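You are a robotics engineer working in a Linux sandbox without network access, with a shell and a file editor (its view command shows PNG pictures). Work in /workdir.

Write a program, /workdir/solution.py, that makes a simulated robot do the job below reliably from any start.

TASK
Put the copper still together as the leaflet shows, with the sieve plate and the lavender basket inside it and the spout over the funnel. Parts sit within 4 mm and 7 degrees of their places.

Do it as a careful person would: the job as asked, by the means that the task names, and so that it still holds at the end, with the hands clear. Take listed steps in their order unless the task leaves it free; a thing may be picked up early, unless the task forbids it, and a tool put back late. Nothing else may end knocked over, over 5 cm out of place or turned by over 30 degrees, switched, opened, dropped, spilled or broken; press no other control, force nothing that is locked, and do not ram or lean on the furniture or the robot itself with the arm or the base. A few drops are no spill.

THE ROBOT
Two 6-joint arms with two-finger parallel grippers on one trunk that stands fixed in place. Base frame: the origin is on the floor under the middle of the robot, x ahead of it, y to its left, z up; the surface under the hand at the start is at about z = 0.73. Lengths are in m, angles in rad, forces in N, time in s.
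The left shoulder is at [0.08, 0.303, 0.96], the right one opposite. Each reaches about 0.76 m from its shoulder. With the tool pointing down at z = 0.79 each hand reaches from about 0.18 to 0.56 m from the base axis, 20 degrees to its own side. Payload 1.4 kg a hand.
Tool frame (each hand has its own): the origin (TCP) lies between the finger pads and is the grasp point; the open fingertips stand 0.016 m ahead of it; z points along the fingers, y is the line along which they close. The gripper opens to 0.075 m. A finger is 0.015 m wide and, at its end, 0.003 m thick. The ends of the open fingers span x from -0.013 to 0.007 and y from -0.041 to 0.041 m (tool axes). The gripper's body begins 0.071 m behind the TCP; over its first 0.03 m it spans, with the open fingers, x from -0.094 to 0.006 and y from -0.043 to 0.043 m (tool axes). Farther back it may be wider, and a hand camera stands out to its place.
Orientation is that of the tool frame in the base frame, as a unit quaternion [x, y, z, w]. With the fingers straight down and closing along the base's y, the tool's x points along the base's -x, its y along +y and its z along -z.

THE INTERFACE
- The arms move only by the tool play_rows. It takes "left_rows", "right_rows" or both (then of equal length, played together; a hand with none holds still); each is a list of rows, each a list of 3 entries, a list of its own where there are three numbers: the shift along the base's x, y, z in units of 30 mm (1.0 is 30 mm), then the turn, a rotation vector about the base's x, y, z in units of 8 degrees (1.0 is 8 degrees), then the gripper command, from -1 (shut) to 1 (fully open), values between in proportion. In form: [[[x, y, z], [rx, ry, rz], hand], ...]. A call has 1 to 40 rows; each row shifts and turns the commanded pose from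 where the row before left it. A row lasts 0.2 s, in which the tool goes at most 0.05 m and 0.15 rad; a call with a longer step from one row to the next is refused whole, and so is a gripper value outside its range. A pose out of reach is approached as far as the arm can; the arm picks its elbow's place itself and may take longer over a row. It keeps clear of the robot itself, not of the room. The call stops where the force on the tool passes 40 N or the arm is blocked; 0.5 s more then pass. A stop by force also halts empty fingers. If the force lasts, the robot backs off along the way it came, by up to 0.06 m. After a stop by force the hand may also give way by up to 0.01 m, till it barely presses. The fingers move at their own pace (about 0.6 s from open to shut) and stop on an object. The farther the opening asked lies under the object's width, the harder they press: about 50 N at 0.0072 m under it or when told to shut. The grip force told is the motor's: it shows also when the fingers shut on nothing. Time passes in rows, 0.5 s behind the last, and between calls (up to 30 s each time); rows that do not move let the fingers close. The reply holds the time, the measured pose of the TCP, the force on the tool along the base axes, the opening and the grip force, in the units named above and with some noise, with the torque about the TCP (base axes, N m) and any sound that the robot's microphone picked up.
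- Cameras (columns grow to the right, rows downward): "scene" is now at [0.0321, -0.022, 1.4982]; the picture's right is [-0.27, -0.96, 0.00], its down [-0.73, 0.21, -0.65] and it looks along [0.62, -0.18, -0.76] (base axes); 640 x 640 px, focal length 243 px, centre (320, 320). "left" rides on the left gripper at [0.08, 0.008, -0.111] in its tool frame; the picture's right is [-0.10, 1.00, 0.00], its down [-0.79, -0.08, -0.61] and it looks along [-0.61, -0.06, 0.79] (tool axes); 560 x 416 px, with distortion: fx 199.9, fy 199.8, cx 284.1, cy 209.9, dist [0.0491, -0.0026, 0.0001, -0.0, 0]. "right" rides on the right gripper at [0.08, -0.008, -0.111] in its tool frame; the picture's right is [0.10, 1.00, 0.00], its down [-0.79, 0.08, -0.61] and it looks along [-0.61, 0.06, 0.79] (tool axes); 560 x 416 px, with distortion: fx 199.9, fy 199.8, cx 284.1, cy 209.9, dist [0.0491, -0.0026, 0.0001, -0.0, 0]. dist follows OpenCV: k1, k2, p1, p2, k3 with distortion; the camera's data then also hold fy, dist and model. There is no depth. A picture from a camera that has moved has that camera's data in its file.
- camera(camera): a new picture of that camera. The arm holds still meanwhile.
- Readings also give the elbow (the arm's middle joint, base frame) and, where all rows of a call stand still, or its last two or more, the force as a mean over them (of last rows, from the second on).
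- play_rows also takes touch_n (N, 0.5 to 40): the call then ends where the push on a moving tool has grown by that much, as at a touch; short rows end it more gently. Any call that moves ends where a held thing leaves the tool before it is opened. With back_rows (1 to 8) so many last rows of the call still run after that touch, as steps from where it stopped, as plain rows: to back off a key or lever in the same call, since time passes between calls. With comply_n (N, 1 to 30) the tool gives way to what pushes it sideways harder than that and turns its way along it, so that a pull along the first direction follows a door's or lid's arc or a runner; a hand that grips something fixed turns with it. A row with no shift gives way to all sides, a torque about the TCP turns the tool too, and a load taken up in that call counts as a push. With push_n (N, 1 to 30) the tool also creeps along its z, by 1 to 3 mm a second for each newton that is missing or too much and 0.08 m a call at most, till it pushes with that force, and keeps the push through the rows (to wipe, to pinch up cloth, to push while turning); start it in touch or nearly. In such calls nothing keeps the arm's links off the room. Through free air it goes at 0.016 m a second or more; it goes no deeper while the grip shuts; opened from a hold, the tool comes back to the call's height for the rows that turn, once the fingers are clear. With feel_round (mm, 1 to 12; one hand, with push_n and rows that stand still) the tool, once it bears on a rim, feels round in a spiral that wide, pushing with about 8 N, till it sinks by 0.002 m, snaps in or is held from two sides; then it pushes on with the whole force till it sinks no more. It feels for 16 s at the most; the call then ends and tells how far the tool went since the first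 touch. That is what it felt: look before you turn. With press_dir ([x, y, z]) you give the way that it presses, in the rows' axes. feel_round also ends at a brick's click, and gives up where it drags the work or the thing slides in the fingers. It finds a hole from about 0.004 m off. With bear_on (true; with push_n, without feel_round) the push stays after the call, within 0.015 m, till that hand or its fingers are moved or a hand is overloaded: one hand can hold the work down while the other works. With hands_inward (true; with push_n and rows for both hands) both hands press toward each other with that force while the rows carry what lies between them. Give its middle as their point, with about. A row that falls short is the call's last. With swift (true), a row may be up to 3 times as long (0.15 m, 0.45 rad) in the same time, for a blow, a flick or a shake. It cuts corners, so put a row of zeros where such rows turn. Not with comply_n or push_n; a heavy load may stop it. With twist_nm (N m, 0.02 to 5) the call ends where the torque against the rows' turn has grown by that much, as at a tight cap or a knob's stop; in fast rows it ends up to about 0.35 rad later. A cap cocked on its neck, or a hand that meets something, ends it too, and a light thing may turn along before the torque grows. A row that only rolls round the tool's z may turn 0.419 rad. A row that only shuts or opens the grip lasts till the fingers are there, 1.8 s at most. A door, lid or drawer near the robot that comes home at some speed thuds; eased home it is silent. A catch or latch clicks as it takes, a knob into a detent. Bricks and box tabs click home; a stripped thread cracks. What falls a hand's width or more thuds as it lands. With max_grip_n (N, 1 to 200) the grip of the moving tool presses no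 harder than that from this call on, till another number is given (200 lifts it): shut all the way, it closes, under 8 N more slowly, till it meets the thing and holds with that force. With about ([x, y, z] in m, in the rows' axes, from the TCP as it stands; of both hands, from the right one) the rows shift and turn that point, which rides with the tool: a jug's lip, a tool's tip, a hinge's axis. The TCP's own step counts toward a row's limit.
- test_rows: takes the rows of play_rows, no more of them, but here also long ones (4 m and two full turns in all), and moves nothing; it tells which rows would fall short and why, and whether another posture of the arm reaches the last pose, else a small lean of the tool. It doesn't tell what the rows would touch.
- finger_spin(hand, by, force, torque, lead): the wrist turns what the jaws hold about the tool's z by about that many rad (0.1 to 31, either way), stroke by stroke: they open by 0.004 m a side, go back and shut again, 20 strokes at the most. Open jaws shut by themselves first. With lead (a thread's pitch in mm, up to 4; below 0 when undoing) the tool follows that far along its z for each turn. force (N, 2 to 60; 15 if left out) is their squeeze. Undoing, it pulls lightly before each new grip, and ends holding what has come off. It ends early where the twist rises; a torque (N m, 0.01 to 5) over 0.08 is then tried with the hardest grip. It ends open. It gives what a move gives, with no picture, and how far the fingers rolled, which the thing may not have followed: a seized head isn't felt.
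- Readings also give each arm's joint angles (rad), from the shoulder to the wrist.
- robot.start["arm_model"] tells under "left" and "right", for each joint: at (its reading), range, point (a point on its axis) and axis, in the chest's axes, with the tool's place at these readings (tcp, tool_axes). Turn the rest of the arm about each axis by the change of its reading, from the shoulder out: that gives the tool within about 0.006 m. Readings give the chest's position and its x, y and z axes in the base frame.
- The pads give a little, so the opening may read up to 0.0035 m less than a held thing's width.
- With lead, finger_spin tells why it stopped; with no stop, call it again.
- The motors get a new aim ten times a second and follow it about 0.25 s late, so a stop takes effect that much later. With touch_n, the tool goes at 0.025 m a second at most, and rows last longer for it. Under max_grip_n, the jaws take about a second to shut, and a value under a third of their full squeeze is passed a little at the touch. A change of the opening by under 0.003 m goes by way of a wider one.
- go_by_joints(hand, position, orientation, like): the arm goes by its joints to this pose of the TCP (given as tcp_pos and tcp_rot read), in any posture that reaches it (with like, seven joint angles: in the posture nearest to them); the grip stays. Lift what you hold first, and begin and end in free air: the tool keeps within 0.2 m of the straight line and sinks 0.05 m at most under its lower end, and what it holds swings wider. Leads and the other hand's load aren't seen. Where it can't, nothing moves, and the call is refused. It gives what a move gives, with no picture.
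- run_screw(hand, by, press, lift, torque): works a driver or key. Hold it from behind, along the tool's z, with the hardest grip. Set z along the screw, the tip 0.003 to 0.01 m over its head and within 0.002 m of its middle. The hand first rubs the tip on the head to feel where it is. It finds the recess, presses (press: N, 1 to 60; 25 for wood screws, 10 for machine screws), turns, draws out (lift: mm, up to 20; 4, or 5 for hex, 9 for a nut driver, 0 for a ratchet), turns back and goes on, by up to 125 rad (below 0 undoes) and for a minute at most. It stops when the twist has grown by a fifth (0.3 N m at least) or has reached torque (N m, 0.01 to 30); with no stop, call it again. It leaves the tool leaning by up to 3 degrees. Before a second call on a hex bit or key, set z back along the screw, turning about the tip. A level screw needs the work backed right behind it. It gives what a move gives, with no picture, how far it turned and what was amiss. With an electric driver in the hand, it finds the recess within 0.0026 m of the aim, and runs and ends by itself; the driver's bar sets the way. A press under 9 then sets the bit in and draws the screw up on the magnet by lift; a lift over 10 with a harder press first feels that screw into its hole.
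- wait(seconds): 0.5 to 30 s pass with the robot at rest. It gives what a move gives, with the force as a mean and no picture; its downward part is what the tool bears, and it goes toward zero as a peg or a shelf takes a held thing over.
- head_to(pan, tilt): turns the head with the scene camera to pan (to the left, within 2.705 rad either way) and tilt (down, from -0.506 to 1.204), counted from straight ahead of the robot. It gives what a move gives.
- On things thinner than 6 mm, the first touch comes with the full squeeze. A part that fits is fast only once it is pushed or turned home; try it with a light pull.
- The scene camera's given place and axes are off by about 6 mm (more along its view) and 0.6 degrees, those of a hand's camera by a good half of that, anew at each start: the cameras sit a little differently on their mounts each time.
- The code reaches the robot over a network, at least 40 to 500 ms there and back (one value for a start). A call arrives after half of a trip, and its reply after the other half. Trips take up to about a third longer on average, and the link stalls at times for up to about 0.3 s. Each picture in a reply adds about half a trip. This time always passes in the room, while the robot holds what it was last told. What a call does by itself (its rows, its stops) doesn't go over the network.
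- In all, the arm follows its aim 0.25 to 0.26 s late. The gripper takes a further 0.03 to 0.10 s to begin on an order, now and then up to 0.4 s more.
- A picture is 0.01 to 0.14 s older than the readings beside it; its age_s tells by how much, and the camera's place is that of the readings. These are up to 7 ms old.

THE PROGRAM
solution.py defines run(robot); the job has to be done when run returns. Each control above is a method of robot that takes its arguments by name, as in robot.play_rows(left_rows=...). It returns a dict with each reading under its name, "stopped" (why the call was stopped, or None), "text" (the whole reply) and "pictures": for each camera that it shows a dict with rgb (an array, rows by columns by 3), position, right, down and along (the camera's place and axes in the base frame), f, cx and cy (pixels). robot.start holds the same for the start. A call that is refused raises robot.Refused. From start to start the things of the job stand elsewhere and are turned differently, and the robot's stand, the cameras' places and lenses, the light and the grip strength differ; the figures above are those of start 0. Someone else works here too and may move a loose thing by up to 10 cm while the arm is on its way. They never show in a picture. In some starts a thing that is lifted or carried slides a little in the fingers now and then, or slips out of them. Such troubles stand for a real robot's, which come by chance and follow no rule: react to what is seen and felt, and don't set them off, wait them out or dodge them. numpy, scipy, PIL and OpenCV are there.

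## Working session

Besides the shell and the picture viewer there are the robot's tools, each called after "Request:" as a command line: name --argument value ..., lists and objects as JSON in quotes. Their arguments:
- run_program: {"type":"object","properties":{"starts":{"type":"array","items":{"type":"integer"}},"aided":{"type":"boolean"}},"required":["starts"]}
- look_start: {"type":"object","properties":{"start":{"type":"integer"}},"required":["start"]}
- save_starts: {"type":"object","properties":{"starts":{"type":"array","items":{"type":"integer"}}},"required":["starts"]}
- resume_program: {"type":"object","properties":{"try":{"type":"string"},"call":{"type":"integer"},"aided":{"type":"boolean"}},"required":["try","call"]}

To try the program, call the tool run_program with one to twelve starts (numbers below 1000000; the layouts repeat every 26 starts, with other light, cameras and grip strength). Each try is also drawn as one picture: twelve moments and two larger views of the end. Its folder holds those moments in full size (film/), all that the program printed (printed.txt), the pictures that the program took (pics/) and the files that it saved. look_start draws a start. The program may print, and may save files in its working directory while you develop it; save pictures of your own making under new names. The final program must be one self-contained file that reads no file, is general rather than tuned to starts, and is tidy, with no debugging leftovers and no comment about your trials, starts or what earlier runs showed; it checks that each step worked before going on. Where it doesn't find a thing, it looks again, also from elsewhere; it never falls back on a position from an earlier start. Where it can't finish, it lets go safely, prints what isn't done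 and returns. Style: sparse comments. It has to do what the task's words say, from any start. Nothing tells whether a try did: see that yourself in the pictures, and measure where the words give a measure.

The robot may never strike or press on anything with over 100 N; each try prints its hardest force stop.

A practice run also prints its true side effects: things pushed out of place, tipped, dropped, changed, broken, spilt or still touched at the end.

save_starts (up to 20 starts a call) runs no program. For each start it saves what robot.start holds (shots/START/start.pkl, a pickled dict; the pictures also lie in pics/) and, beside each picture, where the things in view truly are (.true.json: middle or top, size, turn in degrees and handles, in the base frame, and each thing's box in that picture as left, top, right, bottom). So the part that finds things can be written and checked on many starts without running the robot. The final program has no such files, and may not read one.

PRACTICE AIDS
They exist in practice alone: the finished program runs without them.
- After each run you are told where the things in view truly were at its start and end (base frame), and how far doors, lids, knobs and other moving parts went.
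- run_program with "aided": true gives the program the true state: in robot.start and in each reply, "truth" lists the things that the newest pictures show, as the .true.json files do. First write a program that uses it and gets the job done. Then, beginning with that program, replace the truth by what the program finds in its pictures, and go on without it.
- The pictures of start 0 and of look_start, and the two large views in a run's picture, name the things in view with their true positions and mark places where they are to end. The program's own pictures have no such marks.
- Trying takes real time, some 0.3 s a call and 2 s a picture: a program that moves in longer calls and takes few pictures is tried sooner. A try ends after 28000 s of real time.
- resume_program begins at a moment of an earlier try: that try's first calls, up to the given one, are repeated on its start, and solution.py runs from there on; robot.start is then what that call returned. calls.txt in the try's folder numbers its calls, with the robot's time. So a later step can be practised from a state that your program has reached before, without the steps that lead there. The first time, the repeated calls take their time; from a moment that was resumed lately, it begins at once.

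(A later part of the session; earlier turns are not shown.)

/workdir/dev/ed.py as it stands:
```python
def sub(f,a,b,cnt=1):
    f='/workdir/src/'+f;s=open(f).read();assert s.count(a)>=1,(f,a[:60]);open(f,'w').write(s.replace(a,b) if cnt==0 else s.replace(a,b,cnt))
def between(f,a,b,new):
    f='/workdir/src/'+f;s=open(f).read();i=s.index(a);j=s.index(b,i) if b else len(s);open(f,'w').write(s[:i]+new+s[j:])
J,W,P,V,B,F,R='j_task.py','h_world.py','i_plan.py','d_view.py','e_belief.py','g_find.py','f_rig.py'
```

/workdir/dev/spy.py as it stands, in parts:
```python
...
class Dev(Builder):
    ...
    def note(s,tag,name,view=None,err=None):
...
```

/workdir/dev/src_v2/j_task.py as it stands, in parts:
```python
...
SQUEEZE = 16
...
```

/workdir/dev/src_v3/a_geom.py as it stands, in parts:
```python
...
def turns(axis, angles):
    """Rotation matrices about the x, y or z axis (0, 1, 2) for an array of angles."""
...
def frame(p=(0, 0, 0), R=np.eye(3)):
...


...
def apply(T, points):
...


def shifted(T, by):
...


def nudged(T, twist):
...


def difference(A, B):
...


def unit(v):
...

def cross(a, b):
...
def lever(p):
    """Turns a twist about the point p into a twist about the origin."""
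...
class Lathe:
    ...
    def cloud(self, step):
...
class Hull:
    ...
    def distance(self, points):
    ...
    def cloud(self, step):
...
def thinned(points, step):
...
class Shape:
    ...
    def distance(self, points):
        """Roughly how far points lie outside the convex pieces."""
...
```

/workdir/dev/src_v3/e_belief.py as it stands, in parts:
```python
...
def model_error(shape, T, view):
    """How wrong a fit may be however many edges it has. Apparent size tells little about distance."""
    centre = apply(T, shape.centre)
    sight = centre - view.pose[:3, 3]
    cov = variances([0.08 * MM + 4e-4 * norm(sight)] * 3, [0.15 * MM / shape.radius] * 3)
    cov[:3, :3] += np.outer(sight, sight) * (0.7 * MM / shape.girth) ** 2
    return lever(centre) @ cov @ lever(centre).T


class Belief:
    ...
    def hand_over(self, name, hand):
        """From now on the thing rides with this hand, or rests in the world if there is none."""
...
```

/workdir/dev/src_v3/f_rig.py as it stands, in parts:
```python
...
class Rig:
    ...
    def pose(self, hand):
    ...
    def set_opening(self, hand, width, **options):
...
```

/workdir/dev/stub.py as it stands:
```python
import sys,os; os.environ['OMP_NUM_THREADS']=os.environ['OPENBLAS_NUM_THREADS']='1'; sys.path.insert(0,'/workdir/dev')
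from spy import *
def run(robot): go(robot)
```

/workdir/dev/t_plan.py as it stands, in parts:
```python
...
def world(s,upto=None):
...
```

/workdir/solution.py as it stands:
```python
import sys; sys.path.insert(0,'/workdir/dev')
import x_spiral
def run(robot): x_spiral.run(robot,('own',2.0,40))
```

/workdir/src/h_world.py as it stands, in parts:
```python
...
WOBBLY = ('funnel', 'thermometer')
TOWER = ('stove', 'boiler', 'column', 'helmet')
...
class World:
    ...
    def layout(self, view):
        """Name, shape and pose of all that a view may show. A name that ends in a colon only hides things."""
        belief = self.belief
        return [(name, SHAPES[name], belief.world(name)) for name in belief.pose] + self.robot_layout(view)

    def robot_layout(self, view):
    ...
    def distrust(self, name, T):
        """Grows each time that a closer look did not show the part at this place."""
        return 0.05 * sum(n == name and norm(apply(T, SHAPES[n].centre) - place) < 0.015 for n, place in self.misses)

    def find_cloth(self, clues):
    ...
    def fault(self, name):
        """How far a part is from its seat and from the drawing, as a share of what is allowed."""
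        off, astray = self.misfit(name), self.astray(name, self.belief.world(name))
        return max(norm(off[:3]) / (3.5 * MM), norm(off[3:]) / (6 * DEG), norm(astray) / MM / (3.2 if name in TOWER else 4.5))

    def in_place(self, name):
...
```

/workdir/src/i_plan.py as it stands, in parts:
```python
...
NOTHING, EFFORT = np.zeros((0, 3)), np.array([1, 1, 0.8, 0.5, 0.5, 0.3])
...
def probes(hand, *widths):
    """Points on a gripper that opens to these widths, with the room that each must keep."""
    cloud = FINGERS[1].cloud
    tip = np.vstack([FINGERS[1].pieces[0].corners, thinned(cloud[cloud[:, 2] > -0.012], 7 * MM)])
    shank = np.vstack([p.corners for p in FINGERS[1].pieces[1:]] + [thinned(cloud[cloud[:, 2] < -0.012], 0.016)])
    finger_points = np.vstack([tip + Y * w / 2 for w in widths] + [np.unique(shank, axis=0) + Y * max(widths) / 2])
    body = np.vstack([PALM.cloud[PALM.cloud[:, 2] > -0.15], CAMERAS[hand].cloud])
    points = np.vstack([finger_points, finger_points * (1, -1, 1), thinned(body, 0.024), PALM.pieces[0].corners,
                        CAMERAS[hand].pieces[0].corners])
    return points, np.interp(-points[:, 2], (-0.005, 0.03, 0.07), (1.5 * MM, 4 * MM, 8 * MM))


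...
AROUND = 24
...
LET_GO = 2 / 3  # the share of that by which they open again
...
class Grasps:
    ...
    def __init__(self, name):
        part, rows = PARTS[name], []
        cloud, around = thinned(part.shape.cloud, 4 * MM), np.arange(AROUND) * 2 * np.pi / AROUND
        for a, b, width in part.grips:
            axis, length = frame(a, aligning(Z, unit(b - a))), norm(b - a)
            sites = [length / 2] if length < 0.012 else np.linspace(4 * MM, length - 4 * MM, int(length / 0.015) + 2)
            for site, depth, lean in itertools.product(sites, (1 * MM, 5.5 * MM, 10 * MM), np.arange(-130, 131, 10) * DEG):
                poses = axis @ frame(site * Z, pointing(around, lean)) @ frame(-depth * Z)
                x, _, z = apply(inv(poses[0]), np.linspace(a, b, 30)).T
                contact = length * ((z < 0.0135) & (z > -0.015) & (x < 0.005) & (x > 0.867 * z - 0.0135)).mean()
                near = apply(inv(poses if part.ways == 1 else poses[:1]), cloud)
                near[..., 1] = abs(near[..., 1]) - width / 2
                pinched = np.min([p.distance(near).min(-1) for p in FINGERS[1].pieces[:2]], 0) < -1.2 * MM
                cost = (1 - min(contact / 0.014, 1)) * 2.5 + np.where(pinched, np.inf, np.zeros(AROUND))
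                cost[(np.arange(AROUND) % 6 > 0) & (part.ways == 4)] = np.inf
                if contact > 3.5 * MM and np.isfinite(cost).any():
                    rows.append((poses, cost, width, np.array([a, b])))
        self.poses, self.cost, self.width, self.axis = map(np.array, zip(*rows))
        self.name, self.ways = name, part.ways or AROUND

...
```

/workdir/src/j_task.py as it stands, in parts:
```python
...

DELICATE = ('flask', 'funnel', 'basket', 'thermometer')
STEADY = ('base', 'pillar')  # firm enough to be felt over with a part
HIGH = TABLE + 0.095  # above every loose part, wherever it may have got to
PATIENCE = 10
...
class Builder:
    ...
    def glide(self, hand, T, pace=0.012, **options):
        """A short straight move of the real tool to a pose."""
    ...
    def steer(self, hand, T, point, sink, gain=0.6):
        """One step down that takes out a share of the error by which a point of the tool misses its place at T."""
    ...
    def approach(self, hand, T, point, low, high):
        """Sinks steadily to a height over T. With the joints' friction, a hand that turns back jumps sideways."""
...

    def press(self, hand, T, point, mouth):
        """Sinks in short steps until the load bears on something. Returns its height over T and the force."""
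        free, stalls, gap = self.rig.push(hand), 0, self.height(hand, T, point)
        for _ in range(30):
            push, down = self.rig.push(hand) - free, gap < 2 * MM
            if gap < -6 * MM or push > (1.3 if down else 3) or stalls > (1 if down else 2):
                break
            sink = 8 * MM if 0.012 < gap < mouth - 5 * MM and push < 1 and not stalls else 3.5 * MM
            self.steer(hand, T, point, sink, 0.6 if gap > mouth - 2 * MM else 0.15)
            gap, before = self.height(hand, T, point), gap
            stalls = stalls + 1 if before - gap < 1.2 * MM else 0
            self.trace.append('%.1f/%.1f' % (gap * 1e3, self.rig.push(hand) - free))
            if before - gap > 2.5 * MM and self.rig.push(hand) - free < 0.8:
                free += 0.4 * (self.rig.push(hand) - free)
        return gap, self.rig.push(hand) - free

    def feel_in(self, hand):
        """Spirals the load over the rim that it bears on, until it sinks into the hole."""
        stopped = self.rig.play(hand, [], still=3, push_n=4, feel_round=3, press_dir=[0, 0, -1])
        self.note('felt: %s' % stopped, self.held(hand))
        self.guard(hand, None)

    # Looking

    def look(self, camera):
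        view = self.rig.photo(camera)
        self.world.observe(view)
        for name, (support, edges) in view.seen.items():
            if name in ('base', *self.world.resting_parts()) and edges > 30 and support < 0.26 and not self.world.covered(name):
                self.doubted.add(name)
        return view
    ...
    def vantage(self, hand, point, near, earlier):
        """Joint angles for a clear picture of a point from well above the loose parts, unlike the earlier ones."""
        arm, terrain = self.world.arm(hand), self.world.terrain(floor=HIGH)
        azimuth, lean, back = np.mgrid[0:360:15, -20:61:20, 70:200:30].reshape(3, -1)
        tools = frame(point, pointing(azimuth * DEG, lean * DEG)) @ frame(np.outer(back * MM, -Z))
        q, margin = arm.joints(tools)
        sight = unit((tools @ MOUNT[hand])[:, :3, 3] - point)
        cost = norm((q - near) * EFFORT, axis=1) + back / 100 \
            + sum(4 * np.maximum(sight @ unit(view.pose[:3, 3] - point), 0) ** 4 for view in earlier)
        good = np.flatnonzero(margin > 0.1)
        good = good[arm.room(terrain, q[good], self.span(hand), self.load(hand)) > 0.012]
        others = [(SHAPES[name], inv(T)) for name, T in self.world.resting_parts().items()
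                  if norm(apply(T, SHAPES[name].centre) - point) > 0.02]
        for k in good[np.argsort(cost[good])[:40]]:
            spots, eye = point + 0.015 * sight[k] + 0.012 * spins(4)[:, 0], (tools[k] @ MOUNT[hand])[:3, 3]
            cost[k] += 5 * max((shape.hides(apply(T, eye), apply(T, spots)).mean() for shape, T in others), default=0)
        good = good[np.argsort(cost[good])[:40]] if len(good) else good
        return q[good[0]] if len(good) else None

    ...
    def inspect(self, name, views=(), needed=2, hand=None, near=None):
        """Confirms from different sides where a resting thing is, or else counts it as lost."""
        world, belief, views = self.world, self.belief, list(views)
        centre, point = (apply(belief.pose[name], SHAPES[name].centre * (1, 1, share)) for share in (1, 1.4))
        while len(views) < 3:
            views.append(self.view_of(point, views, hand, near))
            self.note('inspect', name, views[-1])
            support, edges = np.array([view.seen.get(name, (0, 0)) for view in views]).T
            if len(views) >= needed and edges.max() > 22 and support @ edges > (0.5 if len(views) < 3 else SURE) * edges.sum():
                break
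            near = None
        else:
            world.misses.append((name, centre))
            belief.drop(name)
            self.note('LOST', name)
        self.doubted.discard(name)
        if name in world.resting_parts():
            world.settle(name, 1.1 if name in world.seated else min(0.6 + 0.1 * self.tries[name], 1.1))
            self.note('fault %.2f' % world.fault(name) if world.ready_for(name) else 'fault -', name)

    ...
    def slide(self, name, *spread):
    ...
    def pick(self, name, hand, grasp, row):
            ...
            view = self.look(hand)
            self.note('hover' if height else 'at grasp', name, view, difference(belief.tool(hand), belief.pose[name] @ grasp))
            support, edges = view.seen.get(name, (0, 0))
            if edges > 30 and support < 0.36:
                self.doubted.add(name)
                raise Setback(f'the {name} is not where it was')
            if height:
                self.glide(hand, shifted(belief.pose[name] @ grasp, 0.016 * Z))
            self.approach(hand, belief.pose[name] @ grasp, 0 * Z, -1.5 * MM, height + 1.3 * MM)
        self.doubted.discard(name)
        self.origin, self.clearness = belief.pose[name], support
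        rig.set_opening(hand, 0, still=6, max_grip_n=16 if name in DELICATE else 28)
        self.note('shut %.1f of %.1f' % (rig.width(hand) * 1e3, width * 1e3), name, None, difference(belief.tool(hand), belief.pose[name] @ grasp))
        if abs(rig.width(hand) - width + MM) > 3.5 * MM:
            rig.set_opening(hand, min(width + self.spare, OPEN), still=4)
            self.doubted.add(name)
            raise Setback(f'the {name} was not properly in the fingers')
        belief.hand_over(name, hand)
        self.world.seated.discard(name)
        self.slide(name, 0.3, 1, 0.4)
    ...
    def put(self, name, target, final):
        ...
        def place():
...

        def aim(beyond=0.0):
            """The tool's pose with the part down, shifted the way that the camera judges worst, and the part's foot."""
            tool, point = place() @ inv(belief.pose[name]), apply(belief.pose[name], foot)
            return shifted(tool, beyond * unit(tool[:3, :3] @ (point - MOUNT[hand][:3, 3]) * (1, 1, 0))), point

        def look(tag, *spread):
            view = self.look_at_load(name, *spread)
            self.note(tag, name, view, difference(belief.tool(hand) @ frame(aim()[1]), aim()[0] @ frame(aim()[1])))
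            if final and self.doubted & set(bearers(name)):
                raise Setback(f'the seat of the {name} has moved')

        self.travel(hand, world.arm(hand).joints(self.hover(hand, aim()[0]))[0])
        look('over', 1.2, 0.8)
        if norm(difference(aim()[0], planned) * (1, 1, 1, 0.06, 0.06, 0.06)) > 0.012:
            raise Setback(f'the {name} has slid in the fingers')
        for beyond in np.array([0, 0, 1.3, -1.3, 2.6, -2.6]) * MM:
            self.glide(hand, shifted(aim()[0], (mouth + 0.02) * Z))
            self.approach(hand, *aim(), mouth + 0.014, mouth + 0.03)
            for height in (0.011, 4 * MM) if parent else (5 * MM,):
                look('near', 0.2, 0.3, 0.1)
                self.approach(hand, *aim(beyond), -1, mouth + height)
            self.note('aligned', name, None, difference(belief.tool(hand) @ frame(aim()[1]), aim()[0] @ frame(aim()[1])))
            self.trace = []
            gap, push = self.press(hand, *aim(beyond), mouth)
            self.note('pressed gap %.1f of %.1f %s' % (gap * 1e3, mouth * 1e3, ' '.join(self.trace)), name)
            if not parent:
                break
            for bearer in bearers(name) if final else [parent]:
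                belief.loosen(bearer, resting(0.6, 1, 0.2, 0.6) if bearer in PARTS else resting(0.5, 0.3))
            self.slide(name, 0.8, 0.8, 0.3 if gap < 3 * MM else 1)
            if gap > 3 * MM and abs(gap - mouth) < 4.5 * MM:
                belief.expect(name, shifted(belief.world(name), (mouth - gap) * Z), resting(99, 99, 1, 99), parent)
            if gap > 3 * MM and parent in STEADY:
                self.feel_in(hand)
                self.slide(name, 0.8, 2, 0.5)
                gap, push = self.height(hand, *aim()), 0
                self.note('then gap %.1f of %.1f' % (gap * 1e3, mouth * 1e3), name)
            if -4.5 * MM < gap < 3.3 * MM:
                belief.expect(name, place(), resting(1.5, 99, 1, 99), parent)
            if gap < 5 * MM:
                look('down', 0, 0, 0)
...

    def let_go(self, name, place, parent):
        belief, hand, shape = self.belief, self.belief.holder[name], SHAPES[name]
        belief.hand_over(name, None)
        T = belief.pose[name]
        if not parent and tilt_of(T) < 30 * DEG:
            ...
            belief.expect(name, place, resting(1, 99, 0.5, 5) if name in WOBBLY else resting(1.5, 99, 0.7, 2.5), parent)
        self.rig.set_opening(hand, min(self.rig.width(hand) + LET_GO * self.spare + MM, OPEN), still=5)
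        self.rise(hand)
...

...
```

```bash
cd /workdir/dev; rm -rf src_v4; cp -r ../src src_v4; cp stub.py ../solution.py; python - <<'E'
from ed import *
sub(B,'''Apparent size tells little about distance."""''','''Size tells little of distance, and ovals little of pitch."""''')
sub(B,'''    return lever(centre) @ cov @ lever(centre).T
''','''    pitch = cross(unit(sight), T[:3, 2])
    cov[3:, 3:] += np.outer(pitch, pitch) * (2.5 * DEG * (0.021 / shape.radius) ** 2) ** 2
    return lever(centre) @ cov @ lever(centre).T
''')
sub(J,'''        cost = norm((q - near) * EFFORT, axis=1) + back / 100 \\
            + sum(4 * np.maximum(sight @ unit(view.pose[:3, 3] - point), 0) ** 4 for view in earlier)
''','''        cost = norm((q - near) * EFFORT, axis=1) + back / 100
        for before in (unit(view.pose[:3, 3] - point) for view in earlier):
            cost += 3 * np.maximum(sight @ before, 0) ** 4 + 2 * (unit(sight[:, :2]) @ unit(before[:2])) ** 4
''')
sub(W,'''        return max(norm(off[:3]) / (3.5 * MM), norm(off[3:]) / (6 * DEG), norm(astray) / MM / (3.2 if name in TOWER else 4.5))
''','''        return max(norm(off[:3]) / (3.5 * MM), norm(off[3:]) / DEG / (4.5 if name in WOBBLY else 6),
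                   norm(astray) / MM / (3.2 if name in TOWER else 4.5))
''')
sub(W,'''        return 0.05 * sum(n == name and norm(apply(T, SHAPES[n].centre) - place) < 0.015 for n, place in self.misses)
''','''        return 0.05 * sum(n == name and norm(apply(T - U, SHAPES[n].centre)) < 0.015 for n, U in self.misses)
''')
sub(W,'''        belief = self.belief
        points = [apply(T, SHAPES[name].cloud) for name, T in belief.pose.items()
''','''        """The obstacles. What was lost from sight may still be about where it was."""
        belief = self.belief
        points = [apply(T, SHAPES[name].cloud) for name, T in (dict(self.misses) | belief.pose).items()
''')
sub(J,'''        centre, point = (apply(belief.pose[name], SHAPES[name].centre * (1, 1, share)) for share in (1, 1.4))
''','''        expected = belief.pose[name]
        point = apply(expected, SHAPES[name].centre * (1, 1, 1.4))
''')
sub(J,"world.misses.append((name, centre))","world.misses.append((name, expected))")
sub(P,'''    tip = np.vstack([FINGERS[1].pieces[0].corners, thinned(cloud[cloud[:, 2] > -0.012], 7 * MM)])
''','''    corners = FINGERS[1].pieces[0].corners
    tip = np.vstack([corners, *np.linspace(corners[1:4:2], corners[5::2], 9)[1:-1], thinned(cloud[cloud[:, 2] > -0.012], 9 * MM)])
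''')
sub(P,'''                cost[(np.arange(AROUND) % 6 > 0) & (part.ways == 4)] = np.inf
''','''                if part.ways == 4:
                    cost += np.where(np.arange(AROUND) % 6, np.inf, 60 * site)
''')
sub(J,'''STEADY = ('base', 'pillar')  # firm enough to be felt over with a part
''','''TIPS = {'stove': -4, 'bucket': -4, 'swan': 0}  # degrees by which a part leans as it is drawn in; sockets lean back
''')
between(J,'    def press(self','    # Looking','''    def press(self, hand, T, point, mouth, push=0.0):
        """Sinks in short steps until the load bears on something. Returns its height over T and the force."""
        free, stalls, gap = self.rig.push(hand) - push, 0, self.height(hand, T, point)
        for _ in range(30):
            push, down = self.rig.push(hand) - free, gap < 2 * MM
            if gap < -6 * MM or push > (1.3 if down else 2.5) or stalls > (1 if down else 2):
                break
            sink = 8 * MM if 0.012 < gap < mouth - 5 * MM and push < 1 and not stalls else 3.5 * MM
            self.steer(hand, T, point, sink, 0.6 if gap > mouth - 2 * MM else 0.15)
            gap, before = self.height(hand, T, point), gap
            stalls = stalls + 1 if before - gap < 1.2 * MM else 0
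            self.trace.append('%.1f/%.1f' % (gap * 1e3, self.rig.push(hand) - free))
            if before - gap > 2.5 * MM and self.rig.push(hand) - free < 0.8:
                free += 0.4 * (self.rig.push(hand) - free)
        return gap, self.rig.push(hand) - free

    def draw_in(self, hand, T, point, way, push):
        """Draws a load that bears on a rim lightly along it until it drops in, and sets it straight. Returns the force."""
        free, start = self.rig.push(hand) - push, self.belief.tool(hand) @ frame(point)
        rim = self.height(hand, T, point)
        for step in range(1, 9):
            gap = self.height(hand, T, point)
            if gap < max(rim - 2.2 * MM, 2.5 * MM):
                break
            sink = np.clip(1.5 - (self.rig.push(hand) - free), -2, 2) * MM
            self.steer(hand, shifted(start, 1.2 * MM * step * way) @ frame(-point), point, sink, 0.8)
            self.trace.append('>%.1f/%.1f' % (self.height(hand, T, point) * 1e3, self.rig.push(hand) - free))
        self.glide(hand, frame(apply(self.belief.tool(hand), point) - MM * Z, T[:3, :3]) @ frame(-point))
        self.trace.append('|%.1f/%.1f' % (self.height(hand, T, point) * 1e3, self.rig.push(hand) - free))
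        return self.rig.push(hand) - free

''')
between(J,'        def aim(beyond','        def look(tag','''        def aim(way=0 * Z):
            """The tool's pose with the part down, or tipped and set back to be drawn in some way, and the part's foot."""
            point = apply(belief.pose[name], foot)
            twist = np.r_[-3 * MM * way, TIPS.get(name, 4) * DEG * cross(Z, way)]
            return nudged(place() @ inv(belief.pose[name]) @ frame(point), twist) @ frame(-point), point

''')
between(J,'        for beyond in np.array','            if not parent:','''        sight = unit((aim()[0][:3, :3] @ (aim()[1] - MOUNT[hand][:3, 3])) * (1, 1, 0))
        ways = turns(2, np.array([45, 225, 135, 315, 45] if PARTS[name].ways == 4 else [0, 180, 45, 225, 135]) * DEG) @ sight
        for way in [*ways, 0 * Z] if parent and PARTS[name].ways == 4 else [0 * Z, *ways]:
            self.glide(hand, shifted(aim(way)[0], (mouth + 0.02) * Z))
            self.approach(hand, *aim(way), mouth + 0.014, mouth + 0.03)
            for height in (0.011, 4 * MM) if parent else (5 * MM,):
                look('near', 0.2, 0.3, 0.1)
                self.approach(hand, *aim(way), -1, mouth + height)
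            self.note('aligned', name, None, difference(belief.tool(hand) @ frame(aim()[1]), aim(way)[0] @ frame(aim()[1])))
            self.trace = []
            gap, push = self.press(hand, *aim(way), mouth)
            if way.any():
                gap, push = self.press(hand, *aim(), mouth, self.draw_in(hand, *aim(), way, push))
            self.note('pressed gap %.1f of %.1f %s' % (gap * 1e3, mouth * 1e3, ' '.join(self.trace)), name)
''')
between(J,"            if gap > 3 * MM and parent in STEADY","            if -4.5 * MM < gap < 3.3 * MM:","")
sub(J,"self.slide(name, 0.8, 0.8, 0.3 if gap < 3 * MM else 1)","self.slide(name, 0.8, 1.5 if way.any() else 0.8, 0.3 if gap < 3 * MM else 1)")
sub(J,'''    def let_go(self, name, place, parent):
        belief, hand, shape = self.belief, self.belief.holder[name], SHAPES[name]
        belief.hand_over(name, None)
''','''    def release_width(self, hand):
        """Shares the room between the inside and the outside of the fingers, which would wedge in a neck."""
        terrain, tool, width = self.world.terrain(), self.belief.tool(hand), self.rig.width(hand)

        def room(opening):
            fingers = np.vstack([shape.cloud + Y * side * opening / 2 for side, shape in FINGERS.items()])
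            return min(terrain.room(apply(tool, fingers)).min() + 1.5 * MM, (opening - width - MM) / 2)

        return max(np.minimum(width + np.array([6.5, 8, 10, 13, 17, 22]) * MM, OPEN), key=room)

    def let_go(self, name, place, parent):
        belief, hand, shape = self.belief, self.belief.holder[name], SHAPES[name]
        opening = self.release_width(hand)
        belief.hand_over(name, None)
''')
sub(J,"self.rig.set_opening(hand, min(self.rig.width(hand) + LET_GO * self.spare + MM, OPEN), still=5)","self.rig.set_opening(hand, opening, still=5)")
sub(J,"0 * Z, -1.5 * MM, height + 1.3 * MM)","0 * Z, -0.8 * MM, height + 2 * MM)")
sub(J,"max_grip_n=16 if name in DELICATE else 28)","max_grip_n=SQUEEZE.get(name, 28))")
sub(J,"DELICATE = ('flask', 'funnel', 'basket', 'thermometer')\n","SQUEEZE = {'flask': 16, 'funnel': 16, 'basket': 16, 'thermometer': 16, 'pillar': 40}\n")
E
python -c "
from spy import *
print(FINGERS[1].pieces[0].corners*1e3, len(probes('right',.02)[0]))"; cat t_plan.py; ls worlds | tr '\n' ' '
```

```text
[[ -2.6  -0.3  15. ]
 [ -2.6   2.6  15. ]
 [  6.6  -0.3  15. ]
 [  6.6   2.6  15. ]
 [-26.   -0.2 -12. ]
 [-26.    6.9 -12. ]
 [  6.9  -0.2 -12. ]
 [  6.9   6.9 -12. ]] 369
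from core import *
import sys,time,pickle
def world(s,upto=None):
    W=World();W.belief,W.cloth=pickle.load(open('/workdir/dev/worlds/%d.pkl'%s,'rb'))
    for n in PARTS:
        if n==upto or not upto: break
        W.belief.pose[n]=W.goal(n);W.seated.add(n)
    return W
def chain_(W,n,verbose=True,limit=4):
    B=W.belief;out='';q=dict(PARK)
    for k in range(limit):
        t=time.time();ter=W.terrain([n]);T=B.pose[n];p=W.plan(n,True);m=n
        if not p:
            m=W.crowder(n)
            if m: p=W.plan(m,False,T[:3,3]);T=B.pose[m];ter=W.terrain([m])
        if not p: return out+' %s NONE %.0fs'%(n,time.time()-t)
        c,h,g,row,spare,U,final=p;g=inv(T)@g
        if not PARTS[m].ways:
            a=yaw_of(g@inv(grasps_of(m).poses[row,0]));U=U@flat(0,0,0,-wrap(a,2*np.pi/AROUND))
        w=grasps_of(m).width[row];A=W.arm(h);full=W.terrain();o=min(w+spare,OPEN);ld=apply(inv(g),thinned(SHAPES[m].cloud,.008))
        a,a2,b=[A.joints(x)[0] for x in (A.hover(full,T@g,o),A.hover(ter,T@g,w,ld),A.hover(ter,U@g,w,ld))]
        r1=A.route(full,q[h],a,o);r2=A.route(ter,a2,b,w,ld);q[h]=b;q[other(h)]=PARK[other(h)]
        if verbose or not final or c>12 or r1 is None or r2 is None or spare<ROOMY: out+=' %s %s%s c%.0f%s l%.0f,%.0f%s %.0fs;'%(m[:4],h[0],'' if final else '>t%.0f'%(tilt_of(U)/DEG),c,'T'*(spare<ROOMY),180-tilt_of(T@g)/DEG,180-tilt_of(U@g)/DEG,' NOROUTE'*(r1 is None or r2 is None),time.time()-t)
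        B.pose[m]=U if final or tilt_of(U)>.5 or m=='swan' else standing(m,turns(2,yaw_of(U)),np.r_[apply(U,SHAPES[m].centre)[:2],apply(U,SHAPES[m].cloud)[:,2].min()])
        if final: return out
    return out+' LOOP'
if __name__=='__main__':
  only=[a for a in sys.argv[1:] if a in PARTS]
  for s in [int(a) for a in sys.argv[1:] if a not in PARTS]:
    W=world(s);out='%2d'%s
    for n in PARTS:
        if not only or n in only: out+=chain_(W,n,bool(only))
        W.belief.pose[n]=W.goal(n);W.seated.add(n)
    print(out,flush=True)
0.pkl 1.pkl 10.pkl 11.pkl 12.pkl 13.pkl 14.pkl 15.pkl 16.pkl 17.pkl 18.pkl 19.pkl 2.pkl 20.pkl 21.pkl 22.pkl 23.pkl 24.pkl 25.pkl 3.pkl 4.pkl 5.pkl 6.pkl 7.pkl 8.pkl 9.pkl 
```

```bash
cd /workdir; ls; ls src dev; wc -l src/*.py; cat solution.py
```

```text
dev
lay.py
pics
runs
shots
solution.py
src
start0
dev:
__pycache__
arm3.py
cal1.py
calib0.py
cls.py
colours.pkl
colours.py
core.py
crops.py
data.py
dg.py
ed.py
errfit.py
errfit2.py
errfit3.py
ex.py
fit1.pkl
fitfinger.py
fitshape.py
gr.py
info1.pkl
kin0.py
lag.py
lg.py
m.py
mkworlds.py
mont.py
mont2.py
ov.py
ov2.py
replay.py
room.py
room2.py
room3.py
room4.py
sfm.py
shapes0.py
show.py
spy.py
src_v1
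src_v2
src_v3
src_v4
st.py
st2.py
stub.py
t_att.py
t_b2.py
t_big.py
t_creep.py
t_drift.py
t_g.py
t_mount.py
t_p8.py
t_p9.py
t_plan.py
t_plan2.py
t_plan3.py
t_press.py
t_seed.py
t_slide.py
t_small.py
t_small0.py
t_th.py
t_zoom.py
th.pkl
truths.pkl
worlds
x_fine.py
x_fric.py
x_spiral.py
z.py
z2.py

src:
a_geom.py
b_arm.py
c_shapes.py
d_view.py
e_belief.py
f_rig.py
g_find.py
h_world.py
i_plan.py
j_task.py
   337 src/a_geom.py
    78 src/b_arm.py
   105 src/c_shapes.py
   172 src/d_view.py
   244 src/e_belief.py
    71 src/f_rig.py
   147 src/g_find.py
   393 src/h_world.py
   287 src/i_plan.py
   534 src/j_task.py
  2368 total
import sys,os; os.environ['OMP_NUM_THREADS']=os.environ['OPENBLAS_NUM_THREADS']='1'; sys.path.insert(0,'/workdir/dev')
from spy import *
def run(robot): go(robot)
```

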